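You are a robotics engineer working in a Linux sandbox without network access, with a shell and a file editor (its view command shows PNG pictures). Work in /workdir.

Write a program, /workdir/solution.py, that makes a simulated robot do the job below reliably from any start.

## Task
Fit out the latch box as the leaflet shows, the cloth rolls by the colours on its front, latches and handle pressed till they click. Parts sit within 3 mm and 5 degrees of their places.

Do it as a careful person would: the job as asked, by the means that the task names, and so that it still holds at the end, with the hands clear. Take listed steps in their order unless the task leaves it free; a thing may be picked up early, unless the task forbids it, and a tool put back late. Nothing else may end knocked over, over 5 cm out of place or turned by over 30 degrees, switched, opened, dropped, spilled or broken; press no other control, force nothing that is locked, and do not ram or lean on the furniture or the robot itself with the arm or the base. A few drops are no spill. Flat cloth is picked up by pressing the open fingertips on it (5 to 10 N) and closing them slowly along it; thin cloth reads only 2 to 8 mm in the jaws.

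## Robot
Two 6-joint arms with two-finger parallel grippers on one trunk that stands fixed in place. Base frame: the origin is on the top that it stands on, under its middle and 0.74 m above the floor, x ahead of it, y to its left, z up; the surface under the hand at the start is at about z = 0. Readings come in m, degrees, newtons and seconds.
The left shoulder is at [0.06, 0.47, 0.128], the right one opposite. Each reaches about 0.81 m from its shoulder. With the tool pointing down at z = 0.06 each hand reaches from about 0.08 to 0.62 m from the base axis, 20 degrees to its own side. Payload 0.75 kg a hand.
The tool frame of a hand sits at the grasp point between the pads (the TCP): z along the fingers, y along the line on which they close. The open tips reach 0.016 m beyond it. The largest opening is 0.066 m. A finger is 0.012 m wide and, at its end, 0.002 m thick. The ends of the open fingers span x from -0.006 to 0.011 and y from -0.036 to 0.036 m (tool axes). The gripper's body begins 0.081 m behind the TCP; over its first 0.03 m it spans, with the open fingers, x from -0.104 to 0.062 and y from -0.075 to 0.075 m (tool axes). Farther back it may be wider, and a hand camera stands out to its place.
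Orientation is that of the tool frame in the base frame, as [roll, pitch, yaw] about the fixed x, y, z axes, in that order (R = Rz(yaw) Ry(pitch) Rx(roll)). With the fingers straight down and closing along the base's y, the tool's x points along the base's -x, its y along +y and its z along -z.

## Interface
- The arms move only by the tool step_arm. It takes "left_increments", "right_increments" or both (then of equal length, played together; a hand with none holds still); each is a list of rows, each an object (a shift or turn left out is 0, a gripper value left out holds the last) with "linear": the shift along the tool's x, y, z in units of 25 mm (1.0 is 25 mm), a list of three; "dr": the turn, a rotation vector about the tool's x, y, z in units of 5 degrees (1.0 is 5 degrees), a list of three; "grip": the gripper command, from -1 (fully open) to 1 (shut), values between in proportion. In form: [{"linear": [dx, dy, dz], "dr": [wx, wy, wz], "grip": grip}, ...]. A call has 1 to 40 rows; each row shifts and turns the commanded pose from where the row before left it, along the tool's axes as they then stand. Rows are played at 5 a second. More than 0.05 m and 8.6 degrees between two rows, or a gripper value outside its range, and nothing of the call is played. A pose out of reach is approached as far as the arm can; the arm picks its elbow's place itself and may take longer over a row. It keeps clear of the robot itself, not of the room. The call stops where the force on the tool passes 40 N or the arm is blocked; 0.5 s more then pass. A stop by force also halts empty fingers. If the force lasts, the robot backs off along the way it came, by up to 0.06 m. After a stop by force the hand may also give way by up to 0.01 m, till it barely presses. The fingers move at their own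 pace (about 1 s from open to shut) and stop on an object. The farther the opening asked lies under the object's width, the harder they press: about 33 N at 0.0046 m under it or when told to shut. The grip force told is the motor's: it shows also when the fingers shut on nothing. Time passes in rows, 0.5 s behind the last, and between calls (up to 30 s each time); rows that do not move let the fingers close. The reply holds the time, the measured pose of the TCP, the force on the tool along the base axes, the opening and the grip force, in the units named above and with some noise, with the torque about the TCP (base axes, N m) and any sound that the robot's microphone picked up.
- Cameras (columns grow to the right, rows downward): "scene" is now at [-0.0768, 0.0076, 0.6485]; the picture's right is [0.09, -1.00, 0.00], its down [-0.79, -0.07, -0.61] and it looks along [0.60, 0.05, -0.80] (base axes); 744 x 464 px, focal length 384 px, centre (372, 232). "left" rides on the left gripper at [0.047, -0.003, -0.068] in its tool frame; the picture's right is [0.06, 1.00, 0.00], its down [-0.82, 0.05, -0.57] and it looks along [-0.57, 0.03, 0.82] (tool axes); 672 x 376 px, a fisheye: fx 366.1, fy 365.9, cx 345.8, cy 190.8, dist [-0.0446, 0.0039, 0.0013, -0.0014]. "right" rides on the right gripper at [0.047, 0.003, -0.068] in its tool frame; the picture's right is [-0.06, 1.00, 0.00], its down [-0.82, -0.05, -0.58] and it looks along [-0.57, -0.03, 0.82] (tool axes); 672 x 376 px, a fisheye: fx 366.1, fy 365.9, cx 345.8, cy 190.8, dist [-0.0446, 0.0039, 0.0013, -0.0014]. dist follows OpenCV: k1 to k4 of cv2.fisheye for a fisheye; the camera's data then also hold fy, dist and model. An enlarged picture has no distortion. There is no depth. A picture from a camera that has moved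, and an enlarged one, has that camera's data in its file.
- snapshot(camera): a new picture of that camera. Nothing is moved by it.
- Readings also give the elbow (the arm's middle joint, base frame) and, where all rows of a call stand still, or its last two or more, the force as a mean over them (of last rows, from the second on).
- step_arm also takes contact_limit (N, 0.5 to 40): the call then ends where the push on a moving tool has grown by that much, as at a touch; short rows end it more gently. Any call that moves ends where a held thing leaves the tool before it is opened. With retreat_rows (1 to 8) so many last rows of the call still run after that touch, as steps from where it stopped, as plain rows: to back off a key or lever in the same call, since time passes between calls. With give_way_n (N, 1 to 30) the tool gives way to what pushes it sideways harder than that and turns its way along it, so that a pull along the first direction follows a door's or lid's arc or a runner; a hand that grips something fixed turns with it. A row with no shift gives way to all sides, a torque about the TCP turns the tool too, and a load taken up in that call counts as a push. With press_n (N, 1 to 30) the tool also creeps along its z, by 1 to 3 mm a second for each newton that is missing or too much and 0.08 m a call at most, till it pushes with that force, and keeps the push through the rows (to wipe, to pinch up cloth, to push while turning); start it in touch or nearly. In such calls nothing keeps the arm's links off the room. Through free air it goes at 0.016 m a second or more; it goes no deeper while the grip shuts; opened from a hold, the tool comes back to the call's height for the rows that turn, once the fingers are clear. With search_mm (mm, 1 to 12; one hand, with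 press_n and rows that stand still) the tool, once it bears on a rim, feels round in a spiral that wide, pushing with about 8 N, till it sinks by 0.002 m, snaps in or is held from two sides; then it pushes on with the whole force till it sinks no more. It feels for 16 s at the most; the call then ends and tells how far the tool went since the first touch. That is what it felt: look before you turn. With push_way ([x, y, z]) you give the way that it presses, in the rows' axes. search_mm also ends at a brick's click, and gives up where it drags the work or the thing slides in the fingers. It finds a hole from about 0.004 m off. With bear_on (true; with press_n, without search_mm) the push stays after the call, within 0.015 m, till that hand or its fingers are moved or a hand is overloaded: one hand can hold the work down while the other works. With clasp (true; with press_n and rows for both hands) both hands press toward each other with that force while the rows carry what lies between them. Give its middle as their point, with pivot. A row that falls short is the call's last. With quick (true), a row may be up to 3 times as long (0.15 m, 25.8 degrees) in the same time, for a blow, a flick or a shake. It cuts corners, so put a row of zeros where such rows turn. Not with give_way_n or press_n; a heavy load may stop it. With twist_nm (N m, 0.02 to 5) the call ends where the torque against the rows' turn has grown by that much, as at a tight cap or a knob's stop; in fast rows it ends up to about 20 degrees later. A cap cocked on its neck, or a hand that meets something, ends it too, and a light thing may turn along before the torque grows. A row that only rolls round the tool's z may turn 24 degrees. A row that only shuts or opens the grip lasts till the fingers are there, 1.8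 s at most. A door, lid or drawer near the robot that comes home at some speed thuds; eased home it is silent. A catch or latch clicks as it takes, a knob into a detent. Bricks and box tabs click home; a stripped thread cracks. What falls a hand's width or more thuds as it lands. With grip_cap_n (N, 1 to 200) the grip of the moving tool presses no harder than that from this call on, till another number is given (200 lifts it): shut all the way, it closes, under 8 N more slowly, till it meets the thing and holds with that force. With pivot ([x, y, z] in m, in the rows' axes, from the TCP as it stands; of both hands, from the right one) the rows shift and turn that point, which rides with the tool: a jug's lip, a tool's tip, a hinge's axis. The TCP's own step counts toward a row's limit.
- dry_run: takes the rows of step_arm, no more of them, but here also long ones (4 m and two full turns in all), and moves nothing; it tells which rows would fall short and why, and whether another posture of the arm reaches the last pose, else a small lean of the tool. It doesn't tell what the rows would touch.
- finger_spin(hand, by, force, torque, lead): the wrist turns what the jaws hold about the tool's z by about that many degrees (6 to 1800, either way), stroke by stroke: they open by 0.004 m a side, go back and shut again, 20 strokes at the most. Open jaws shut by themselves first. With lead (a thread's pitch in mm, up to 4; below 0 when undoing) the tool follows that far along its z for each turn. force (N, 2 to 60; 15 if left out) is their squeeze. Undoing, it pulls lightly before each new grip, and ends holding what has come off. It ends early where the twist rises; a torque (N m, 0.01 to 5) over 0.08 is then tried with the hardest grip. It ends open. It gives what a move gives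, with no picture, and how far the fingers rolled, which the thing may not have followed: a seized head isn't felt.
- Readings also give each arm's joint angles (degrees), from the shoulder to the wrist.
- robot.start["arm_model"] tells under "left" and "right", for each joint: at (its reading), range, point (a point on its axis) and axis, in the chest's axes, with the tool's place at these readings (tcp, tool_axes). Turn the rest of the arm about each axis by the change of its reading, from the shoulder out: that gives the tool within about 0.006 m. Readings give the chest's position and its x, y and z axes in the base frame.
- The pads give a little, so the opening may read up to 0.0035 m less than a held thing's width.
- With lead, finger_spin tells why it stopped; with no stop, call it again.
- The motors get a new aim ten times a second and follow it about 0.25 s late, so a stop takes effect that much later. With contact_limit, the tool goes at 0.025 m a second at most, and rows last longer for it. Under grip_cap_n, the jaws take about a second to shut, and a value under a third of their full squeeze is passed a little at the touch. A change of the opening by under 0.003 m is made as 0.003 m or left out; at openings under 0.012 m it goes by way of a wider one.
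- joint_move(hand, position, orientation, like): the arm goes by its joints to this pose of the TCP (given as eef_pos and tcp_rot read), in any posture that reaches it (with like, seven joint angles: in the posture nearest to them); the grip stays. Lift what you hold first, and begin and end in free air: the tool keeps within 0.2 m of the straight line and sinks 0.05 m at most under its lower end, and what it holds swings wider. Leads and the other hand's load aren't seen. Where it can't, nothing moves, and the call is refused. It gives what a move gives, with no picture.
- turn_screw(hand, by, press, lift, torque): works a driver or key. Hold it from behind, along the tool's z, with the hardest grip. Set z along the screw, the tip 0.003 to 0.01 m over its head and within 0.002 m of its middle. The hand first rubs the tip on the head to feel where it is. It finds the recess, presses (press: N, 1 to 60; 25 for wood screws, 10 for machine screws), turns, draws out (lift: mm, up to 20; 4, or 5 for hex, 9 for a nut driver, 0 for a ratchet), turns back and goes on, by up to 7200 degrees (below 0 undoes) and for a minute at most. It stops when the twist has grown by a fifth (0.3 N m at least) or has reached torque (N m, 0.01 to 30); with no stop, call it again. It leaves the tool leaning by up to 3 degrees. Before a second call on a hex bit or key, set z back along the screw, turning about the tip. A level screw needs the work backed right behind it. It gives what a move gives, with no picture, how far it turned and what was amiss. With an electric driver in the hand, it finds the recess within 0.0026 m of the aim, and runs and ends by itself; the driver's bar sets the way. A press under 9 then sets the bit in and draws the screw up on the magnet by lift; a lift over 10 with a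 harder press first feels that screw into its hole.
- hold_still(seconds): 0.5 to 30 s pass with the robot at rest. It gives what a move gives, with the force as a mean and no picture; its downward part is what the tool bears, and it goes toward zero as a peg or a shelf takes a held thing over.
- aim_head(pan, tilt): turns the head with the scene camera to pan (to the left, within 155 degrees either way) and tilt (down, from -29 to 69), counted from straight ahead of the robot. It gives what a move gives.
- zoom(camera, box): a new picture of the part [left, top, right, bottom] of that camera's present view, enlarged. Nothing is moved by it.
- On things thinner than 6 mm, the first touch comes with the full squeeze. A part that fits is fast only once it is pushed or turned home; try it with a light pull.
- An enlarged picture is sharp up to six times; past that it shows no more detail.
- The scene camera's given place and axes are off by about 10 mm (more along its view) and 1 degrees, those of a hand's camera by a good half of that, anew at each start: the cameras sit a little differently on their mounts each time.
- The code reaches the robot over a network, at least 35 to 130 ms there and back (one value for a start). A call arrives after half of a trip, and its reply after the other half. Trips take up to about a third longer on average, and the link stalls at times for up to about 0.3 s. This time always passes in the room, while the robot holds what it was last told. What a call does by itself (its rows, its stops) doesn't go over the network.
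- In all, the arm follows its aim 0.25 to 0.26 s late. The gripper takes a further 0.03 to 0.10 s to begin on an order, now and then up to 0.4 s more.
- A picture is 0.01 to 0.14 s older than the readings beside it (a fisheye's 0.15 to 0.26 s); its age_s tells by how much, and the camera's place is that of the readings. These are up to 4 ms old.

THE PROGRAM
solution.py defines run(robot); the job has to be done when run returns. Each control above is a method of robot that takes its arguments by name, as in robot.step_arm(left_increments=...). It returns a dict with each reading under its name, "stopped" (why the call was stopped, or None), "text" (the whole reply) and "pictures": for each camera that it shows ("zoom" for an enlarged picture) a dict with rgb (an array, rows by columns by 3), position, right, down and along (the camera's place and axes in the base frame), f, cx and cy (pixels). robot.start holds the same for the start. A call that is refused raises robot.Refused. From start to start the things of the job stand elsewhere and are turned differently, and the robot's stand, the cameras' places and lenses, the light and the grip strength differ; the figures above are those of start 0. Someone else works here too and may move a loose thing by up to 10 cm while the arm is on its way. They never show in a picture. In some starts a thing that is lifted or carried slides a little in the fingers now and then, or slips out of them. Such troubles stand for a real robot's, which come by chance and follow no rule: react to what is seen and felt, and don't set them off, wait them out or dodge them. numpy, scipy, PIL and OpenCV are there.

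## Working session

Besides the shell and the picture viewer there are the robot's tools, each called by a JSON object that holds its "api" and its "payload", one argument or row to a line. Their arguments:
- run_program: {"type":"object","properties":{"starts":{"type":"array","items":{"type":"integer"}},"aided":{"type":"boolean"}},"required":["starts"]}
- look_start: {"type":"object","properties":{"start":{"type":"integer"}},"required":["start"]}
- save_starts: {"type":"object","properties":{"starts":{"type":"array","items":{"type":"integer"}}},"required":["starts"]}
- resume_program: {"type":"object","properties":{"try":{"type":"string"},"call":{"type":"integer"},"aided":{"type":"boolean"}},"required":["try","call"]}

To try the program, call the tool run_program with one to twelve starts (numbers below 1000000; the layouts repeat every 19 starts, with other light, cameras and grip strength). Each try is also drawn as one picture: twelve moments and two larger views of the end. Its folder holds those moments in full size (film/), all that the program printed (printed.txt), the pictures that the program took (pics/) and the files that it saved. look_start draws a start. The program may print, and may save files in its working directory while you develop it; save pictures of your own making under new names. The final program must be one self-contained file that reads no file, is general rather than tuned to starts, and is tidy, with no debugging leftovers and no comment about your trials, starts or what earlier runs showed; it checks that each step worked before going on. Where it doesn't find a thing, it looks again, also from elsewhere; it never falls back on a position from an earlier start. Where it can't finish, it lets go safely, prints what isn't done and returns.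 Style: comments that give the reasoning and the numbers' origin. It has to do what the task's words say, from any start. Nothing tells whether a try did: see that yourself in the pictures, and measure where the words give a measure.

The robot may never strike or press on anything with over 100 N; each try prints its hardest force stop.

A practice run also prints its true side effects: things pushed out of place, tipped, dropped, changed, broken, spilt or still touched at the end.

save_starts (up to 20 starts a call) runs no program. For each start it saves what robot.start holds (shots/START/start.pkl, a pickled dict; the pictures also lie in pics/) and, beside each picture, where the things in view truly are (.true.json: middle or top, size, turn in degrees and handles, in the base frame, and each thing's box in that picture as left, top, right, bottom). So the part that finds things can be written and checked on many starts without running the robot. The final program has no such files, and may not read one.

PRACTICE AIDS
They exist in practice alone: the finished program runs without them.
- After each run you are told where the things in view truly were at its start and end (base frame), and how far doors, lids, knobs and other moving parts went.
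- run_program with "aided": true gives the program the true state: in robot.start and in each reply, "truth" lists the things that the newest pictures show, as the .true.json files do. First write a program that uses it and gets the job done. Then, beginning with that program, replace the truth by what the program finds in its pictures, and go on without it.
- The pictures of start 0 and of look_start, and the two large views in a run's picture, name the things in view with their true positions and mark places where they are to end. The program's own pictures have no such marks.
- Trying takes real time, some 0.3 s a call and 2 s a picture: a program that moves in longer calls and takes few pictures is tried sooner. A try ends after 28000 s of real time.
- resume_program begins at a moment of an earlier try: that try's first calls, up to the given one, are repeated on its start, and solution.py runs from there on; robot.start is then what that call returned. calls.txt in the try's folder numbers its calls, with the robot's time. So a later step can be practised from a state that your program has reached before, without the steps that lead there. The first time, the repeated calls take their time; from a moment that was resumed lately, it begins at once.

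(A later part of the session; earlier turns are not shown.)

```bash
cd /workdir; cat src/4_arm.py
```

```text
# ------------------------------------------------------------------------------------- the arms
# The gripper's outline was measured in side views, in tool axes. The fingers are wedges whose
# inner faces meet at the tips, so they grip near the tips.

PAD = at(2.2, 0, 8)     # the middle of the gripping faces
DOWN = at(pitch=180)    # fingers down, the hand's camera towards -x
OPEN = 66.0
PALM = join([cuboid(-30, 26, -75, 75, -111, -81, 10), cuboid(-45, 24, -26, 26, -160, -100, 12),
             cuboid(-126, -45, -24, 24, -141, -95, 12), cuboid(-36, 32, -26, 26, -230, -160, 15)])
CAMERA_CASE = cuboid(-10, 10, -10, 10, -24, -2, 6)  # in the camera's own axes
FINGER = (solid(grid((-3, 7.3), (0, 2), [16]) + grid((-17, 17.5), [4.2], [-25])
                + grid((-11, 15), [22], [-25]), 4)
          + solid(grid((-17, 17.5), [4.2], [-25]) + grid((-11, 15), [22], [-25])
                  + grid((-27, 30), (6, 29), [-48]) + grid((-20, 23), (6, 30), [-81]), 7))
# The three edges of a finger that its hand's camera sees against the background.
FINGER_EDGES = lines([(a, b, (0.5, 0, -0.8), (0.5, 0, -0.8)) for a, b in (
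    ((7.3, 0.1, 16), (-2.9, -0.1, 15.4)), ((-2.9, -0.1, 15.4), (-24.9, 6.1, -45)),
    ((7.3, 0.1, 16), (12.5, 13.8, -12)))])


def both_fingers(shape, opening):
    left = at(y=opening / 2)
    return shape.placed(left) + shape.placed(np.diag([1.0, -1, 1, 1]) @ left)


def tilt(tool):
    """The fingers' angle from straight down, in degrees."""
    return np.arccos(np.clip(-tool[2, 2], -1, 1)) / DEG


def bar(a, b, half_width):
    """A square bar from point a to point b."""
    axes = np.linalg.svd((b - a)[None])[2]
    return solid([end + half_width * (i * axes[1] + j * axes[2])
                  for end, i, j in grid((a, b), (-1, 1), (-1, 1))])


class Link:
    """Calls the robot, and keeps its latest readings and a count of the clicks it has heard."""

    def __init__(self, robot):
        self.robot, self.readings, self.clicks = robot, robot.start, 0

    def call(self, control, **arguments):
        try:
            reply = getattr(self.robot, control)(**arguments)
        except self.robot.Refused as refusal:
            raise Setback(f"the robot refused a call: {refusal}") from refusal
        for line in reply["text"].splitlines():
            if line.startswith("heard"):
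                self.clicks += line.count("snap") + line.count("click")
        return reply

    def move(self, control, **arguments):
        self.readings = self.call(control, **arguments)
        return self.readings

    def snapshot(self, camera):
        return View(self.call("snapshot", camera=camera)["pictures"][camera])

    def zoom(self, box):
        return View(self.call("zoom", camera="scene", box=box)["pictures"]["zoom"])


class Friction:
    """Learns how far each joint's command must lead the joint: a sag, and a band either way."""

    def __init__(self):
        # Per joint, in degrees: the sag, its growth with gravity's lever, and the same two for
        # the band. The first guesses are leads read off free moves.
        self.values = np.array([(0, 0.25, 0, 0, 0, 0), (0, 1.05, 0.38, 0.3, 0.3, 0),
                                (0.18, 0.37, 0.3, 0.2, 0.25, 0.28), (0, 0.5, 0.3, 0, 0, 0)]).T * DEG
        self.covariance = np.tile(np.diag(np.array([0.2, 0.15, 0.1, 0.06]) * DEG) ** 2, (6, 1, 1))

    @staticmethod
    def terms(levers, push):
        return np.c_[np.ones(6), levers, push, push * np.abs(levers)]

    def lead(self, levers, push):
        return (self.values * self.terms(levers, push)).sum(1)

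    def learn(self, levers, push, shortfall, travel):
        """A Kalman step per joint; one that was not sliding tells little. The sag drifts with travel."""
        self.covariance += np.diag(np.array([0.1, 0, 0.04, 0]) * DEG) ** 2 * min(0.12 + travel, 1)
        for k, terms in enumerate(self.terms(levers, push)):
            gain = self.covariance[k] @ terms
            gain /= terms @ gain + ((0.11 if abs(push[k]) == 1 else 0.3) * DEG) ** 2
            self.values[k] += gain * np.clip(shortfall[k], -0.6 * DEG, 0.6 * DEG)
            self.covariance[k] -= np.outer(gain, terms @ self.covariance[k])


class Arm:
    """One arm, moved by the true pose of its tool.

    Its angles are: the waist's heading, the upper arm's angle from upright, the elbow's bend, and
    the wrist's roll, pitch and roll. What the readings are off by is kept in a Kalman filter, in
    five rows of six: the base's twist, each joint's offset, its give under gravity, the tool's
    twist on the wrist, and a twist for all that holds only nearby.
    """

    # Some degrees inside the joints' ranges; the elbow keeps a bend, as the arm is weak without.
    LOW = np.array([-170, -70, 24, -150, 12, -168]) * DEG
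    HIGH = np.array([170, 78, 158, 150, 121, 168]) * DEG
    NEARBY = doubt(0.6, 0.15)
    FIRST_DOUBT = block_diag(doubt([10, 10, 3], [0.3, 0.3, 0]), np.eye(6) * (2.2 * DEG) ** 2,
                             np.eye(6) * (0.8 * DEG) ** 2, doubt(1, 0.5), NEARBY)
    # The doubt that comes back when a picture contradicts the filter: about 2.5 mm at the tool.
    SURPRISE = FIRST_DOUBT / 100 + block_diag(np.zeros((24, 24)), doubt(2, 0.5))
    # N m per radian, from the force that is read when a lead presses the tool on something.
    STIFFNESS = np.array([90, 180, 260, 27, 60, 27])
    MAST = np.array([-80, 0])  # the scene camera's, in the base frame

    def __init__(self, link, name):
        self.link, self.name = link, name
        model = link.readings["arm_model"][name]
        chest = np.array(link.readings["chest position"])
        points = (np.array([*model["point"], model["tcp"]]) + chest) * 1000
        self.shoulder = points[1]
        self.lengths = np.linalg.norm(np.diff(points[[1, 3, 5, 7]], axis=0), axis=1)
        self.base = np.eye(4)
        self.errors, self.covariance = np.zeros((5, 6)), self.FIRST_DOUBT
        self.friction = Friction()
        self.mount = None       # the hand's camera in tool axes
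        self.load = None        # the part in the fingers,
        self.grip = None        # its pose in tool axes,
        self.width = 0.0        # and its width between the pads
        self.stops = []         # the poses at which a move was cut short, or to which no way led
        self.command = self.read_pose()

    def chain(self, angles):
        """The tool's pose in the base frame, the joints' axes and a point on each."""
        axes, points, rotation, point = [], [], np.eye(3), self.shoulder
        upper, fore, hand = self.lengths
        for angle, axis, length in zip(angles, (2, 1, 1, 2, 1, 2), (0, upper, fore, 0, hand, 0)):
            axes.append(rotation[:, axis])
            points.append(point)
            rotation = rotation @ turn(np.eye(3)[axis] * angle)
            point = point + rotation[:, 2] * length
        return frame(rotation, point), np.array(axes), np.array(points)

    def unchain(self, pose):
        """The angles, elbow up, for a pose in the base frame; out of reach, the elbow is straight."""
        upper, fore, hand = self.lengths
        x, y, z = pose[:3, 3] - pose[:3, 2] * hand - self.shoulder
        heading = np.arctan2(y, x)
        bend = np.arccos(np.clip((x * x + y * y + z * z - upper ** 2 - fore ** 2) / (2 * upper * fore), -1, 1))
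        lean = np.arctan2(np.hypot(x, y), z) - np.arctan2(fore * np.sin(bend), upper + fore * np.cos(bend))
        wrist = (turn([0, 0, heading]) @ turn([0, lean + bend, 0])).T @ pose[:3, :3]
        return np.array([heading, lean, bend, np.arctan2(wrist[1, 2], wrist[0, 2]),
                         np.arccos(np.clip(wrist[2, 2], -1, 1)), np.arctan2(wrist[2, 1], -wrist[2, 0])])

    def levers(self, angles):
        """Gravity's lever on each joint for a mass in the gripper's body, in forearm lengths."""
        pose, axes, points = self.chain(angles)
        arm = carry(pose, (0, 0, -110)) - points
        return (axes[:, 0] * arm[:, 1] - axes[:, 1] * arm[:, 0]) / self.lengths[1]

    def offsets(self, angles):
        return self.errors[1] + self.errors[2] * self.levers(angles)

    @property
    def footing(self):
        """The base frame's true pose."""
        return twisted(self.base, self.errors[0])

    def pose_of(self, angles):
        """Where the tool truly is at these readings."""
        pose = self.footing @ self.chain(angles + self.offsets(angles))[0] @ twisted(at(), self.errors[3])
        return twisted(pose, self.errors[4])

    def angles_for(self, pose):
        """The readings at which the tool truly has this pose."""
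        pose = twisted(pose, -self.errors[4]) @ inverse(twisted(at(), self.errors[3]))
        true = self.unchain(inverse(self.footing) @ pose)
        return true - self.offsets(true - self.offsets(true))

    def allows(self, angles):
        """Whether the joints have these angles, and the robot lets the forearm so near the mast."""
        heading, lean, bend = angles[:3]
        way, mast = np.array([np.cos(heading), np.sin(heading)]), self.MAST - self.shoulder[:2]
        reach = min(self.lengths[:2] @ np.sin([lean, lean + bend]), max(mast @ way, 0))
        return (angles > self.LOW).all() and (angles < self.HIGH).all() and np.linalg.norm(mast - reach * way) > 118

    def effort(self, pose):
        """A cost for a straight elbow, a rolled wrist, a tilted tool and a pose near a past stop.

        As the elbow straightens, its friction reads as a force that nears the robot's stop at 40 N.
        """
        angles = self.angles_for(pose)
        if not self.allows(angles):
            return np.inf
        _, _, bend, forearm_roll, _, tool_roll = angles / DEG
        return ((max(58 - bend, 0) / 8) ** 2 + (forearm_roll / 80) ** 2 + (tool_roll / 130) ** 2 + (tilt(pose) / 34) ** 2
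                + sum(3 * np.exp(-(np.divide(apart(pose, stop), (50, 40)) ** 2).sum()) for stop in self.stops))

    def read_pose(self):
        roll, pitch, yaw = self.link.readings[self.name + "_tcp_rot"]
        return at(*np.array(self.link.readings[self.name + "_eef_pos"]) * 1000, yaw, pitch, roll)

    @property
    def angles(self):
        return self.unchain(self.read_pose())

    @property
    def pose(self):
        return self.pose_of(self.angles)

    @property
    def opening(self):
        return self.link.readings[self.name + "_opening"] * 1000

    def holds(self):
        """The pads give, so the opening reads up to 3.5 mm less than the width, or 1.2 at a divider."""
        return self.load is not None and max(self.width - 5, 0.8) < self.opening < self.width + 2.5

    def gripper(self, opening):
        case = Shape() if self.mount is None else CAMERA_CASE.placed(self.mount)
        return PALM + case + both_fingers(FINGER, opening)

    def foot(self):
        """The arm's base and shoulder."""
        x, y, _ = carry(self.footing, self.shoulder)
        return (cylinder(x, y, 110, 0, 25) + cylinder(x, y, 70, 25, 165)).solids()

    def keep_out(self):
        """The room round the arm's foot and the mast that dry runs deny the hand.

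        The robot goes by its readings, so each piece lies off by what those are off near it.
        """
        def as_read(shape, x, y):
            angles = self.unchain(at(x, y, 50) @ DOWN)
            return shape.solids().placed(self.pose_of(angles) @ inverse(self.chain(angles)[0]))

        x, y, _ = self.shoulder
        mast = cylinder(*self.MAST, 78, 0, 700) + cylinder(-15, 0, 42, 0, 115) + cylinder(0, 0, 57, -20, 48)
        return as_read(cuboid(x - 108, x + 108, y - 108, y + 108, -20, 80), x + 160, y) + as_read(mast, 90, 0)

    def limbs(self):
        angles = self.angles
        points = carry(self.footing, self.chain(angles + self.offsets(angles))[2])
        return self.foot() + bar(points[1], points[2], 38) + bar(points[2], points[4], 38)

    def motion(self, angles, point=(0, 0, 0)):
        """The twist of the tool about one of its points per radian of each joint (6 x 6)."""
        pose, axes, points = self.chain(angles + self.offsets(angles))
        rotation = self.base[:3, :3]
        return np.r_[rotation @ np.cross(axes, carry(pose, point) - points).T, rotation @ axes.T]

    def sensitivity(self):
        """How the tool's twist depends on the filter's state."""
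        pose, joints = self.pose, self.motion(self.angles)
        return np.c_[lever(self.footing[:3, 3], pose[:3, 3]), joints, joints * self.levers(self.angles),
                     block_diag(pose[:3, :3], pose[:3, :3]), np.eye(6)]

    def doubt(self, surprise=0):
        effect = self.sensitivity()
        return effect @ (self.covariance + surprise * self.SURPRISE) @ effect.T

    def learn(self, hand, surprise):
        """Takes over what a fit has found out about the gripper's pose."""
        effect, before = self.sensitivity(), self.doubt(surprise)
        self.covariance = self.covariance + surprise * self.SURPRISE
        gain = self.covariance @ effect.T @ np.linalg.inv(before)
        self.covariance -= gain @ (before - hand.doubt) @ gain.T
        for _ in range(2):
            self.errors += (gain @ twist(self.pose, hand.pose)).reshape(5, 6)

    def forget(self, distance):
        """What held only nearby fades over some 100 mm of travel."""
        keep = np.r_[np.ones(24), np.full(6, np.exp(-(distance + 3) / 100))]
        self.errors *= keep.reshape(5, 6)
        self.covariance = self.covariance * np.outer(keep, keep)
        self.covariance[24:, 24:] += self.NEARBY * (1 - keep[-1] ** 2)

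    def rows_to(self, commands):
        rows, last = [], self.command
        for command in commands:
            # A row may span 50 mm and 8.6 degrees.
            by = twist(last, command)
            count = int(max(np.linalg.norm(by[:3]) / 48, np.linalg.norm(by[3:]) / (8.3 * DEG))) + 1
            for _ in range(count):
                axes = last[:3, :3].T
                last = twisted(last, by / count)
                rows.append(({"linear": (axes @ by[:3] / count / 25).tolist(),
                              "dr": (axes @ by[3:] / count / (5 * DEG)).tolist()}, last))
        return rows

    def play(self, rows):
        """Plays (row, command after it) pairs."""
        for first in range(0, len(rows), 40):
            batch = rows[first:first + 40]
            reply = self.link.move("step_arm", **{self.name + "_increments": [row for row, _ in batch]})
            self.command = batch[-1][1]
            if reply["stopped"] or "out of reach" in reply["text"]:
                self.command = self.read_pose()  # the robot does the same
                self.stops.append(self.pose)
                raise Setback(reply["stopped"] or "a pose was out of reach")

    def drive(self, path, free=True, force=0.0):
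        """Moves the joints through angles, one set a row, and lets them come to rest.

        A joint slides only once its command leads by the friction's band. So a moving joint is
        pushed by the band, still for two rows while it catches up, and is then left without a
        push. `free` says that nothing touches the tool. A `force` (N) that presses the pads down
        builds up on the way and stays till the next move.
        """
        began, path = self.pose, np.array([self.angles, *path])
        commands, pushes = [], []
        for k in range(1, len(path) + 3):
            angles = path[min(k, len(path) - 1)]
            levers = self.levers(angles)
            pushes.append(np.clip((angles - path[max(k - 3, 0)]) / (0.08 * DEG), -1, 1))
            torques = -force * min(k / (len(path) - 1), 1) * self.motion(angles, PAD[:3, 3])[2] / 1000
            lead = self.friction.lead(levers, pushes[-1]) + torques / self.STIFFNESS
            commands.append(self.chain(angles + lead)[0])
        self.play(self.rows_to(commands))
        if free:
            self.friction.learn(levers, pushes[-3], path[-1] - self.angles, np.abs(path[-1] - path[0]).max())
        self.forget(np.dot(apart(began, self.pose), (1, 3)))

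    def follow(self, poses, **options):
        self.drive([self.angles_for(pose) for pose in poses], **options)

    def glide(self, goal, step=8.0, **options):
        """A straight move at no more than `step` mm a row."""
        start = self.pose
        count = int(np.max(np.divide(apart(start, goal), (step, 3)))) + 1
        self.follow([twisted(start, twist(start, goal) * k / count) for k in range(1, count + 1)], **options)

    def trace(self, point, shifts, **options):
        """Shifts a point (tool axes) finely. The wrist moves in jerks of 0.4 degrees, so the three
        big joints do that alone, unless that turns the tool by over 2 degrees."""
        angles = self.angles
        motion = self.motion(angles, point)
        changes = np.pad(np.linalg.solve(motion[:3, :3], shifts.T).T, ((0, 0), (0, 3)))
        if np.linalg.norm(motion[3:] @ changes[-1]) > 2 * DEG:
            changes = np.linalg.solve(motion, np.pad(shifts, ((0, 0), (0, 3))).T).T
        self.drive(angles + changes, **options)

    def nudge(self, point, shift, **options):
        self.trace(point, np.linspace(0 * shift, shift, int(np.linalg.norm(shift) / 2) + 3)[1:], **options)

    def feel(self, point, shift, radius):
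        """Shifts a point that bears on a rim, and circles it as it sinks so that it finds the hole."""
        share = np.linspace(0, 1, 21)[1:, None]
        circling = radius * np.sin(np.pi * share) * np.sin(4 * np.pi * share + [0, np.pi / 2, 0]) * [1, 1, 0]
        self.trace(point, shift * np.minimum(share * [6, 6, 2], 1) + circling, free=False)

    def settle(self, goal, point, within):
        """Brings a point (tool axes) to within so many mm, sideways, of where the goal puts it."""
        for _ in range(6):
            shift = carry(goal, point) - carry(self.pose, point)
            if np.greater(apart(self.pose, goal), (5, 1.1)).any():
                self.glide(goal)
            elif np.linalg.norm(shift * [1, 1, 0.4]) > within:
                self.nudge(point, shift)
            else:
                return

    def sweep(self, start, goal, straight=True):
        """Poses from start to goal, eased in and out: as the joints swing, or on a straight line."""
        first, last = self.angles_for(start), self.angles_for(goal)
        count = int(1.3 * max(apart(start, goal)[0] / 22, np.abs(last - first).max() / (7 * DEG))) + 1
        shares = np.arange(1, count) / count
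        shares -= 0.1 * np.sin(2 * np.pi * shares)
        poses = [self.pose_of(first + share * (last - first)) for share in shares]
        if straight:
            for pose, share in zip(poses, shares):
                pose[:3, 3] = (1 - share) * start[:3, 3] + share * goal[:3, 3]
        return poses + [goal]

    def set_opening(self, opening):
        """Opens or shuts the fingers; at 0 they press with their full force."""
        self.play([({"grip": float(np.clip(1 - 2 * opening / OPEN, -1, 1))}, self.command)])

    def parked(self):
        """The tool's pose in the base frame beside the board, out of the scene camera's way."""
        side = np.sign(self.shoulder[1])
        return at(*(self.shoulder + [170, 70 * side, 150]), yaw=22 * side) @ DOWN

    def is_parked(self):
        return apart(self.pose, self.base @ self.parked())[0] < 60

    def go_to_park(self, shift=(0, 0, 0)):
        """A move by the joints, which also leaves the commanded pose exactly known."""
        self.command = at(*shift) @ self.parked()
        angles = Rotation.from_matrix(self.command[:3, :3]).as_euler("xyz", degrees=True)
        self.link.move("joint_move", hand=self.name, position=(self.command[:3, 3] / 1000).tolist(),
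                       orientation=angles.tolist())

    def find_mount(self):
        """Places the hand's camera by the fingers' edges at two openings. Gives whether it saw them."""
        camera = None
        for opening in (OPEN, 30):
            self.set_opening(opening)
            view = self.link.snapshot(self.name)
            if camera is None:
                camera = Body(Shape(), inverse(self.read_pose()) @ view.pose, doubt(7, 0.5))
            view.pose, view.carrier = camera.pose, camera
            if Fit([view], [camera, Body(both_fingers(FINGER_EDGES, self.opening), at())]).match < 0.7:
                return False
        self.mount = camera.pose
        return True
```

```bash
cd /workdir; cat src/5_eyes.py
```

```text
# ---------------------------------------------------------------------------- finding the things

# Sureness is the share of a part's edges times the share of its paint that the pictures show.
LIKELY, CERTAIN = 0.5, 0.72


@dataclass(eq=False)
class Part(Body):
    kind: Kind = None
    paint: int = LIGHT
    sureness: float = 0.0
    fitted: bool = False
    clicked: bool = False
    askew: bool = False  # it rests tilted, propped on something
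    misses: list = field(default_factory=list)  # poses at which a hand's camera did not find it

    @property
    def agreement(self):
        """How well its edges lay on the pictures' in the last fit: about 0.9 at its true pose."""
        return self.match / self.kind.clarity

    def doubt_about(self, pivot, shift, degrees):
        """A doubt of its pose, from that along and about the axes of another frame."""
        effect = lever(pivot[:3, 3], self.pose[:3, 3])
        return effect @ doubt(shift, degrees, pivot) @ effect.T

    def adrift(self, shift, degrees):
        return self.doubt_about(at(*carry(self.pose, self.kind.middle)), shift, degrees)

    def resting(self, shift, degrees):
        """The doubt of a part at rest. On a level floor it can only slide and turn."""
        if self.askew:
            return self.adrift(shift, degrees)
        if self.kind.snaps and self.kind.on_box(self.pose):
            return self.adrift(shift, min(degrees, 2.5))  # its holes let it lean by twice that
        turns = 0 if self.kind.round and self.pose[2, 2] > 0.9 else degrees
        return self.adrift([shift, shift, 0], [0, 0, turns])

    @property
    def convincing(self):
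        """The sureness that ends a hunt. A small dark part's outline fits fairly well in several poses."""
        return 0.88 if self.paint == DARK else CERTAIN

    def overlaps(self, shape):
        return clearance(carry(self.pose, self.shape.skin), shape, 1) < -1.5


class Scene:
    """What is where: the kit, the loose parts and the robot, kept true by the cameras."""

    # Colours are logarithms, measured against the white table: the board's, and the latches' and handle's.
    WOOD_COLOUR, DARK_COLOUR = np.array([-0.2, -0.32, -0.54]), np.array([-1.25, -1.15, -1.0])
    # The board in thirds with a margin: each enlarged so, a millimetre is more than a pixel.
    TILES = [grid((-110, 270), (y - 175, y + 175), (0, 60)) for y in (-310, 0, 310)]
    # Where a loose part may be: on the board, or on the table within some 100 mm of it.
    FLOOR = np.array([(x, y, floor_at(x, y)) for x in range(-160, 300, 4) for y in range(-540, 541, 4)], float)

    def __init__(self, link, arms):
        self.link, self.arms = link, arms
        self.board, self.box = Body(BOARD, np.eye(4)), Body(BOX, np.eye(4))
        self.parts, self.steps = [], leaflet_steps()
        self.whole = None       # a full picture of the scene camera, at its true pose
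        self.correction = None  # from that camera's given pose to its true one
        self.paints = None
        self.changed = False    # whether the last look missed a loose part where it should be

    def loose(self):
        return [part for part in self.parts if not part.fitted]

    def lids(self):
        """The lid, if it is on the box."""
        return [part for part in self.parts if part.kind is LID and part.fitted]

    def open_places(self):
        return [[place for place in step if place.part is None] for step in self.steps]

    def target(self, place):
        """The handle goes by the lid, and a latch by the lid's and the box's slots together."""
        pose = self.box.pose @ place.pose
        for lid in self.lids():
            by_lid = min((lid.pose @ twin @ at(z=-LID_Z) @ place.pose for twin in LID.twins()),
                         key=lambda other: apart(other, pose)[1])
            pose = slid(pose, by_lid, 0.5 if place.kind is LATCH else 1)
        return pose

    def seats(self, kind):
        """The poses in which guides hold such a part: its open places and its stands."""
        return [self.target(place) for step in self.open_places() for place in step if place.kind is kind] + kind.stands

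    # ---- the cameras

    def find_kit(self):
        """Finds the board in the scene camera, and then that camera's true pose from the kit."""
        kit = BOARD + BOX
        offsets = np.array(grid(np.arange(120, 400, 8.0), np.arange(-280, 281, 8.0), [0]))
        for pan in (0, 15, -15):
            self.link.move("aim_head", pan=pan, tilt=56)
            self.link.move("hold_still", seconds=0.5)
            view = self.whole = self.link.snapshot("scene")
            given, middle = view.pose, offsets.mean(0)
            yaws = np.arange(-20, 21, 2.0)
            scores = np.array([outline_score(view, kit.placed(at(*middle, yaw)), offsets - middle, 4, 250)
                               for yaw in yaws])
            yaw, offset = np.unravel_index(scores.argmax(), scores.shape)
            self.correction = inverse(at(*offsets[offset], yaws[yaw]))
            view.pose = self.correction @ given
            self.place_camera([view], (15, 8, 25))
            if self.board.match > 0.4:
                return
        raise Stuck("the board with the box was not found")

    def place_camera(self, views, spreads):
        """Fits the scene camera to the kit, from doubts of so many mm and a tenth as many degrees."""
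        given, camera = inverse(self.correction) @ self.whole.pose, Body(Shape(), self.whole.pose)
        for view in views:
            view.carrier = camera
        self.box.doubt = doubt([0.7, 0.7, 0], [0, 0, 0.3])
        best_fit(views, [camera, self.box, self.board, self.backdrop()], camera,
                 [doubt(spread, spread / 10) for spread in spreads], enough=1)
        self.whole.pose, self.correction = camera.pose, camera.pose @ inverse(given)
        # The robot stands level on the same table, which leaves only its place and heading open.
        heading = np.arctan2(self.correction[1, 0], self.correction[0, 0]) / DEG
        for arm in self.arms:
            arm.base = at(*camera.pose[:2, 3], yaw=heading) @ at(*-given[:2, 3])

    def close_up(self, points):
        """An enlarged picture of the scene camera that holds these points, as far as it sees them."""
        pixels, size = self.whole.project(points), self.whole.size
        extent = size * np.clip((np.ptp(pixels, axis=0) / size).max(), 1 / 6, 1)
        low = np.clip((pixels.min(0) + pixels.max(0) - extent) / 2, 0, size - extent)
        view = self.link.zoom(np.r_[low, low + extent].astype(int).tolist())
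        return self.posed(view, self.correction @ view.pose)

    def posed(self, view, pose):
        robot = join(arm.limbs() + arm.gripper(arm.opening).placed(arm.pose) for arm in self.arms)
        view.pose, view.robot = pose, replace(robot, skin=robot.skin[:0]).placed(inverse(pose))
        return view

    def pictures(self, arm, points=None):
        """New pictures of the hand's camera and, where points are given, of the scene camera."""
        views = [self.posed(self.link.snapshot(arm.name), arm.pose @ arm.mount)]
        return views if points is None else views + [self.close_up(points)]

    def backdrop(self, but=()):
        """The parts, save some of them, as one body that only hides."""
        shapes = [part.placed().solids() for part in self.parts if part.pose is not None and part not in but]
        return Body(join(shapes), np.eye(4))

    def surroundings(self, *parts):
        """The kit without these parts, as a body that only hides."""
        return Body(self.backdrop(but=parts).shape + (BOARD + self.box.placed()).solids(), np.eye(4))

    def obstacles(self, arm, but):
        feet = join(each.foot() for each in self.arms)
        return (self.surroundings(but).shape + TABLE + LEAFLET + feet + arm.keep_out()).solids()

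    # ---- colours

    def white(self, view):
        """The table's colour in this picture, whose exposure is its own; the board tells it too."""
        points = self.FLOOR[::11]
        points = points[(points[:, 0] < 250) & (np.abs(points[:, :2]) > [65, 160]).any(1)]
        points = points[view.shows(view.project(points))]
        points = points[~view.hidden(points, self.surroundings().shape)]
        if len(points) < 20:
            return np.log(np.percentile(view.image, 80, (0, 1)) + 5)
        return np.median(view.colours(points) - self.WOOD_COLOUR * (points[:, 2:] > 0), 0)

    def read_front(self, view):
        """Reads the five colours on the box's front, in the order of COLUMNS."""
        patches = [np.median(view.colours(grid([-HALF_WIDTH], np.arange(y - 12, y + 13, 3), (48, 51, 54))), 0)
                   for y in COLUMNS]
        self.paints = np.array([*(patches - self.white(view)), self.WOOD_COLOUR, np.zeros(3)])

    def paint_map(self, view):
        """Each pixel's nearest paint by hue and saturation; grey is light or dark."""
        colour = np.log(cv2.GaussianBlur(view.image, (0, 0), 1) + 5) - self.white(view).astype(np.float32)
        tints = (self.paints - self.paints.mean(1, keepdims=True)).astype(np.float32)
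        paint = ((tints ** 2).sum(1) - 2 * colour @ tints.T).argmin(2)
        grey = (paint == LIGHT) | (np.ptp(colour - self.DARK_COLOUR, axis=2) < 0.35)
        # What is much darker still has no hue but that of the light that the board throws on it.
        paint[colour.mean(2) < np.where(grey, 0.65, 1.6) * self.DARK_COLOUR.mean()] = DARK
        return paint

    @staticmethod
    def painted(view, paint_map, paint, points):
        pixels = view.project(points)
        column, row = np.moveaxis(np.clip(np.rint(pixels), 0, view.size - 1).astype(int), -1, 0)
        return (paint_map[row, column] == paint) & view.shows(pixels)

    # ---- finding the parts

    def candidates(self, part, rest, view, paint_map):
        """Likely poses of the part in a picture: first by its paint, then by its outline."""
        spots = self.FLOOR + [0, 0, carry(rest, part.kind.spots[0])[2]]
        keep = self.painted(view, paint_map, part.paint, spots)
        keep[keep] = ~view.hidden(spots[keep], self.surroundings(part).shape)
        if part.paint == DARK:
            # The robot and the gaps beside the table are dark too, but wider than any part.
            ring = spots[keep, None] + np.pad(circle(0, 0, 45, 12), ((0, 0), (0, 1)))
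            keep[keep] = (self.painted(view, paint_map, DARK, ring) | ~view.shows(view.project(ring))).mean(1) < 0.45
        places = self.FLOOR[keep]
        upright, found = rest[2, 2] > 0.9, []
        for yaw in [0] if upright and part.kind.round else range(0, 180 if upright else 360, 6):
            pose = at(yaw=yaw) @ rest
            pose[:2, 3] -= carry(pose, part.kind.spots[0])[:2]
            share = self.painted(view, paint_map, part.paint, places[:, None] + carry(pose, part.kind.spots))
            likely, share = places[share.mean(1) > 0.55], share.mean(1)[share.mean(1) > 0.55]
            # Within a cell of 100 mm the part looks much the same.
            cells = likely[:, :2] // 100 @ [100, 1]
            for cell in np.unique(cells):
                group = likely[cells == cell]
                score = share[cells == cell] * outline_score(
                    view, part.shape.placed(at(*group[0]) @ pose), group - group[0], 3, 60)
                found += [(score[k], at(*group[k]) @ pose) for k in np.argsort(-score)[:20]]
        return found

    def on_floor(self, part, rests, views, maps):
        """The candidates of all the pictures, the likeliest first."""
        found = [item for rest in rests for view, paint_map in zip(views, maps)
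                 for item in self.candidates(part, rest, view, paint_map)]
        return [pose for _, pose in sorted(found, key=lambda item: -item[0])]

    def judge(self, part, views, maps):
        """Notes how sure a part's pose is after a fit. Each time that it was not there counts against it."""
        spots, screen = carry(part.pose, part.kind.spots), self.surroundings(part).shape
        shown = right = 0
        for view, paint_map in zip(views, maps):
            visible = view.shows(view.project(spots)) & ~view.hidden(spots, screen)
            shown += visible.sum()
            right += self.painted(view, paint_map, part.paint, spots[visible]).sum()
        misses = sum(np.less(part.kind.apart(part.pose, pose), (8, 20)).all() for pose in part.misses)
        shares = part.agreement, right / max(shown, 3) / 0.7, part.seen / 20
        part.sureness = np.minimum(shares, 1).prod() * 0.85 ** misses

    def measure(self, part, views, maps, shift, degrees):
        """Fits a resting part to the pictures near its pose."""
        part.doubt, part.carrier = part.resting(shift, degrees), None
        Fit(views, [part, self.surroundings(part)])
        self.judge(part, views, maps)

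    def prop_up(self, part, views, maps):
        """Fits a part at any tilt. Its distance from the camera follows from its touching something."""
        supports = self.surroundings(*self.loose()).shape + TABLE
        for shift, degrees in ((3, 10), (1.5, 4)):
            self.measure(part, views, maps, shift, degrees)
            ray, skin = unit(part.pose[:3, 3] - views[0].pose[:3, 3]), carry(part.pose, part.shape.skin)
            way = next((way for way in range(-40, 40) if clearance(skin + way * ray, supports, 1) < 0), 0)
            part.pose = at(*way * ray) @ part.pose
        self.measure(part, views, maps, 0.3, 1)
        # Its low end has to be down on the floor, or on a stand's rail.
        x, y, z = min(carry(part.pose, part.shape.skin), key=lambda point: point[2])
        part.sureness *= z < floor_at(x, y) + 10

    def hunt(self, part, poses, views, maps, askew=False):
        """Tries the first few of the poses that are free for a likelier one than the part has."""
        taken = [carry(other.pose, other.kind.spots[0])
                 for other in self.parts if other is not part and other.pose is not None]
        feet = join(arm.foot() for arm in self.arms)
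        tried, best = [], (part.sureness, part.pose, part.askew)
        for pose in poses:
            if len(tried) == 6 or best[0] > part.convincing:
                break
            if (any(np.linalg.norm(carry(pose, part.kind.spots[0]) - spot) < 18 for spot in taken)
                    or any(np.less(apart(pose, other), 10).all() for other in tried)
                    or clearance(pose[None, :3, 3] + [0, 0, 10], feet) < 15):
                continue
            tried.append(pose)
            part.pose, part.askew = pose, askew
            if askew:
                self.prop_up(part, views, maps)
            else:
                self.measure(part, views, maps, 2.5, 3)
            guided = not askew and part.kind.guide_depth(part.pose)
            if part.sureness > max(best[0] + 0.03, LIKELY) and (guided or not part.overlaps(self.surroundings(part).shape)):
                best = (part.sureness, part.pose, askew)
        part.sureness, part.pose, part.askew = best

    def survey(self, views, parts):
        """Checks these parts where they are believed to be, and hunts those that are not there."""
        maps, unsure = [self.paint_map(view) for view in views], []
        for part in parts:
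            before, part.sureness = (part.pose, part.sureness), 0
            if part.pose is not None:
                self.measure(part, views, maps, 1.5, 2)
                if part.seen < 20:
                    part.pose, part.sureness = before  # it is hidden here, which says nothing new
            if part.sureness < CERTAIN:
                unsure.append(part)
        for part in unsure:
            if part.sureness < LIKELY:
                part.pose = None

        def wanted():
            return (part for part in unsure if part.sureness < part.convincing)

        for part in wanted():
            self.hunt(part, self.seats(part.kind), views, maps)
        # Standing is tried twice before lying: the parts found first explain what they hide.
        for rest in (0, 0, -1):
            for part in wanted():
                self.hunt(part, self.on_floor(part, [part.kind.rests[rest]], views, maps), views, maps)
        for part in wanted():
            self.hunt(part, self.on_floor(part, part.kind.propped(), views, maps), views, maps, askew=True)

    def take_stock(self):
        """The first look at the kit. The parts that have stands are looked for there first."""
        views = [self.close_up(tile) for tile in self.TILES]
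        self.read_front(views[1])
        stock = [*((kind, LIGHT, pose) for kind in (LONG, SHORT) for pose in kind.stands),
                 *((ROLL, paint, None) for paint in range(len(COLUMNS)) for _ in ROWS), (LID, LIGHT, LID_STAND),
                 *((kind, DARK, pose) for kind in (HANDLE, LATCH) for pose in kind.stands)]
        self.parts = [Part(kind.shape, pose, kind=kind, paint=paint) for kind, paint, pose in stock]
        self.place_camera(views, (2, 8, 20))
        self.survey(views, self.parts)
        self.place_camera(views, (2, 6))  # once more, now that it is known what the parts hide

    # ---- looking with a hand

    def look(self, arm, views, parts=()):
        """Fits the hand, the box and these parts (whose doubts are set) to the pictures.

        Gives whether the kit itself was recognised; only then the arm learns from the fit.
        """
        hand = views[0].carrier = Body(Shape(), arm.pose)
        for part in parts:
            part.carrier = hand if part is arm.load else None
        # The box may have a little play between the board's stops.
        self.box.doubt = doubt([0.2, 0.2, 0], [0, 0, 0.08])
        box_before = self.box.pose
        # The box's own edges are faint and come in pairs, so the dividers in it are a great help.
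        known = [part for part in self.parts if part.pose is not None and part not in parts
                 and (not part.fitted or part.kind in (LONG, SHORT) and not self.lids())]
        landmarks = [self.box, self.board, *(Body(part.shape, part.pose) for part in known)]
        surprises = (0, 1, 6)
        winner = best_fit(views, [hand, *landmarks, *parts, self.backdrop(but=[*parts, *known])],
                          hand, [arm.doubt(surprise) for surprise in surprises])
        seen = sum(body.seen for body in landmarks)
        recognised = seen > 100 and sum(body.seen * body.match for body in landmarks) > 0.5 * seen
        self.changed = recognised and any(body.seen > 60 and body.match < 0.2 and not part.fitted
                                          for part, body in zip(known, landmarks[2:]))
        if recognised:
            arm.learn(hand, surprises[winner])
        else:
            self.box.pose = box_before
        # What counts for the next move is where the parts are as seen from the hand.
        for thing in (*parts, views[0]):
            thing.pose, thing.carrier = arm.pose @ inverse(hand.pose) @ thing.pose, None
        return recognised

    def sight(self, arm, views, part, doubts):
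        """Finds a part by the first doubt, or by a wider one if that explains the pictures clearly better."""
        part.doubt = doubts[0]
        lids = [lid for lid in self.lids() if lid is not part]
        for lid in lids:
            lid.doubt = lid.resting(0.3, 0.1)
        self.look(arm, views, [part, *lids])
        for wider in doubts[1:]:
            trial = Body(part.shape, part.pose, wider)
            strain = Fit(views, [trial, self.surroundings(part)]).strain
            # A few edges fit somewhere by chance, so the farther it went the more it has to gain.
            if trial.seen > 0.7 * part.seen and trial.match > part.match + 0.07 + 1.5 * strain / trial.seen:
                part.pose, part.match = trial.pose, trial.match
            if part.agreement > 0.75:
                break
```

```bash
cd /workdir; cat src/6_plan.py
```

```text
# ------------------------------------------------------------------------------------- planning

APPROACH = 40.0  # the hand looks at a part from this far back along its fingers
LEANS = (0, 12, -12, 24, -24, 35, -35, 45, -45, 55, -55, 70, -70, 90, -90)


@dataclass(eq=False)
class Hold:
    arm: Arm
    pose: np.ndarray  # of the tool, in the part's frame
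    width: float

    @property
    def opening(self):
        """The fingers pass the part with 5 mm on either side."""
        return min(self.width + 10, OPEN)


@dataclass(eq=False)
class Transfer:
    """One pick and put. Both poses are turned, as the part's symmetry allows, to suit the hold."""
    hold: Hold
    source: np.ndarray
    target: np.ndarray
    cost: float  # of the part's whole way to its place


NO_WAY = Transfer(None, None, None, np.inf)


class Planner:
    RELAY = 5.0  # the cost of putting a part down on its way, in the units of an arm's effort

    def __init__(self, scene):
        self.scene = scene

    def holds(self, kind):
        """Leaning about the line on which the fingers close lengthens the reach."""
        return [Hold(arm, grip @ DOWN @ at(pitch=-lean) @ at(z=-back) @ inverse(PAD), width)
                for arm in self.scene.arms for grip, back, width in kind.grips for lean in LEANS]

    @staticmethod
    def best_twin(kind, pose, hold, obstacles, limit):
        """The cheapest way under a limit for a hold to meet a part at a pose and lift it free."""
        arm, options = hold.arm, []
        for twin in kind.twins():
            tool = pose @ twin @ hold.pose
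            if tilt(tool) < 95 and (cost := arm.effort(tool)) < limit:
                others = (tool @ at(z=-APPROACH), at(z=kind.rise(pose)) @ tool)
                options.append((max(cost, *map(arm.effort, others)), pose @ twin))
        best = (limit, None)
        for cost, turned in sorted(options, key=lambda option: option[0]):
            if cost >= best[0]:
                break
            skin = arm.gripper(hold.opening).skin
            room = min(clearance(carry(turned @ hold.pose @ at(z=-back), skin), obstacles, 5) for back in (0, 15))
            if room > 0.5:
                best = min(best, (cost + (5 - room) ** 2 / 6, turned), key=lambda option: option[0])
        return best

    def ways(self, part, pose, holds, limit=20):
        """For each of the holds that can meet the part at this pose: its cost and the turned pose."""
        obstacles = {arm: self.scene.obstacles(arm, but=part) for arm in self.scene.arms}
        ways = {hold: self.best_twin(part.kind, pose, hold, obstacles[hold.arm], limit) for hold in holds}
        return {hold: way for hold, way in ways.items() if way[1] is not None}

    @staticmethod
    def cheapest(takes, puts):
        transfers = [Transfer(hold, takes[hold][1], puts[hold][1], takes[hold][0] + puts[hold][0])
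                     for hold in takes if hold in puts]
        return min(transfers, key=lambda transfer: transfer.cost, default=NO_WAY)

    def free(self, part, poses):
        """Those of the poses in which nothing is in the part's way."""
        others = join(other.placed() for other in self.scene.loose() if other is not part and other.pose is not None)
        others += join(arm.foot() for arm in self.scene.arms)
        return [pose for pose in poses if clearance(carry(pose, part.shape.skin), others) > 12]

    def havens(self, part):
        return self.free(part, self.scene.seats(part.kind) + part.kind.havens)

    def aside(self, arm):
        """The best pose to put the held part down in, other than the one that it is over now.

        Where the hold suits no haven, the part goes on the open floor just as it is held.
        """
        part, hold, now = arm.load, Hold(arm, inverse(arm.grip), arm.width), arm.pose @ arm.grip
        as_held = frame(now[:3, :3])
        as_held[2, 3] = -carry(as_held, part.shape.skin)[:, 2].min()
        for poses in (self.havens(part), self.free(part, laid_out(as_held, range(0, 360, 45)))):
            ways = [way for pose in poses if np.linalg.norm((pose - now)[:2, 3]) > 15
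                    for way in self.ways(part, pose, [hold]).values()]
            if ways:
                return min(ways, key=lambda way: way[0] + apart(way[1], now)[0] / 200)[1]
        raise Stuck(f"there is no room to put the {part.kind.name} down")

    def plan(self, part, target):
        """The part's next transfer: to the target, or to a haven where a better hold takes over."""
        holds = self.holds(part.kind)
        takes, puts = self.ways(part, part.pose, holds), self.ways(part, target, holds)
        if not (takes and puts):
            return NO_WAY
        best = self.cheapest(takes, puts)
        least = self.RELAY + sum(min(way[0] for way in ways.values()) for ways in (takes, puts))
        for haven in self.havens(part):
            if best.cost <= least:
                break
            limit = min(best.cost - least, 20)
            first = self.cheapest(takes, self.ways(part, haven, takes, limit))
            if first.hold:
                first.cost += self.RELAY + self.cheapest(self.ways(part, haven, puts, limit), puts).cost
                best = min(best, first, key=lambda transfer: transfer.cost)
        return best

    def detours(self, arm, start, goal, cruise):
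        """Ways that lead up, across and down, the ones nearest to the cruising height first."""
        low, high = sorted((start[2, 3], goal[2, 3]))
        heights = [*np.arange(low, high - 10, 30), *(high + np.array([0, 12, 25, 40, 60, 85, 115]))]
        heights.sort(key=lambda z: (z < cruise, abs(z - cruise)))
        line = [start] + arm.sweep(start, goal)
        bearable = max(arm.effort(start), arm.effort(goal), 1) + 4
        # The level part begins and ends over the ends of the way or, to stay in reach, further in.
        for straight, height, shares in grid((True, False), heights, ((0, 1), (0, .7), (.3, 1), (.3, .7))):
            vias = [line[round(share * (len(line) - 1))] for share in shares]
            stops = [start, *(at(z=max(height - via[2, 3], 0)) @ via for via in vias), goal]
            if max(map(arm.effort, stops[1:3])) < bearable:
                legs = zip(stops, stops[1:], (True, straight, True))
                yield [pose for a, b, line_up in legs if b is goal or sum(apart(a, b)) > 1
                       for pose in arm.sweep(a, b, line_up)]

    def route(self, arm, goal):
        """Poses that take the tool and its load to the goal, over all that is in the way."""
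        skin = arm.gripper(arm.opening).skin
        if arm.load:
            skin = np.r_[skin, carry(arm.grip, arm.load.shape.skin)]
        obstacles, ends = self.scene.obstacles(arm, but=arm.load), (arm.pose, goal)
        at_ends = [clearance(carry(pose, skin), obstacles) - 1.5 for pose in ends]
        # Loose parts may have been moved, so the way leads over the tallest if the reach allows it.
        tallest = max((carry(part.pose, part.shape.skin)[:, 2].max() for part in self.scene.loose()
                       if part.pose is not None and part is not arm.load), default=0)
        cruise = tallest + 10 + max(pose[2, 3] - carry(pose, skin)[:, 2].min() for pose in ends)
        best, least_lack = None, 8
        for poses in self.detours(arm, *ends, cruise):
            lack = 0
            for pose in poses:
                # The room asked for is 12 mm, or near an end little more than there is at that end.
                ways = [apart(pose, end)[0] for end in ends]
                asked, room = min(12, *np.add(at_ends, np.divide(ways, 5))), clearance(carry(pose, skin), obstacles)
                lack = max(lack, asked - room)
                if lack >= least_lack or room < min(asked, 2) or min(ways) > 10 and arm.effort(pose) == np.inf:
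                    break
            else:
                best, least_lack = poses, lack
                if lack == 0:
                    break
        if best is None:
            arm.stops.append(goal)
            raise Setback("no clear way was found for the hand")
        return best
```

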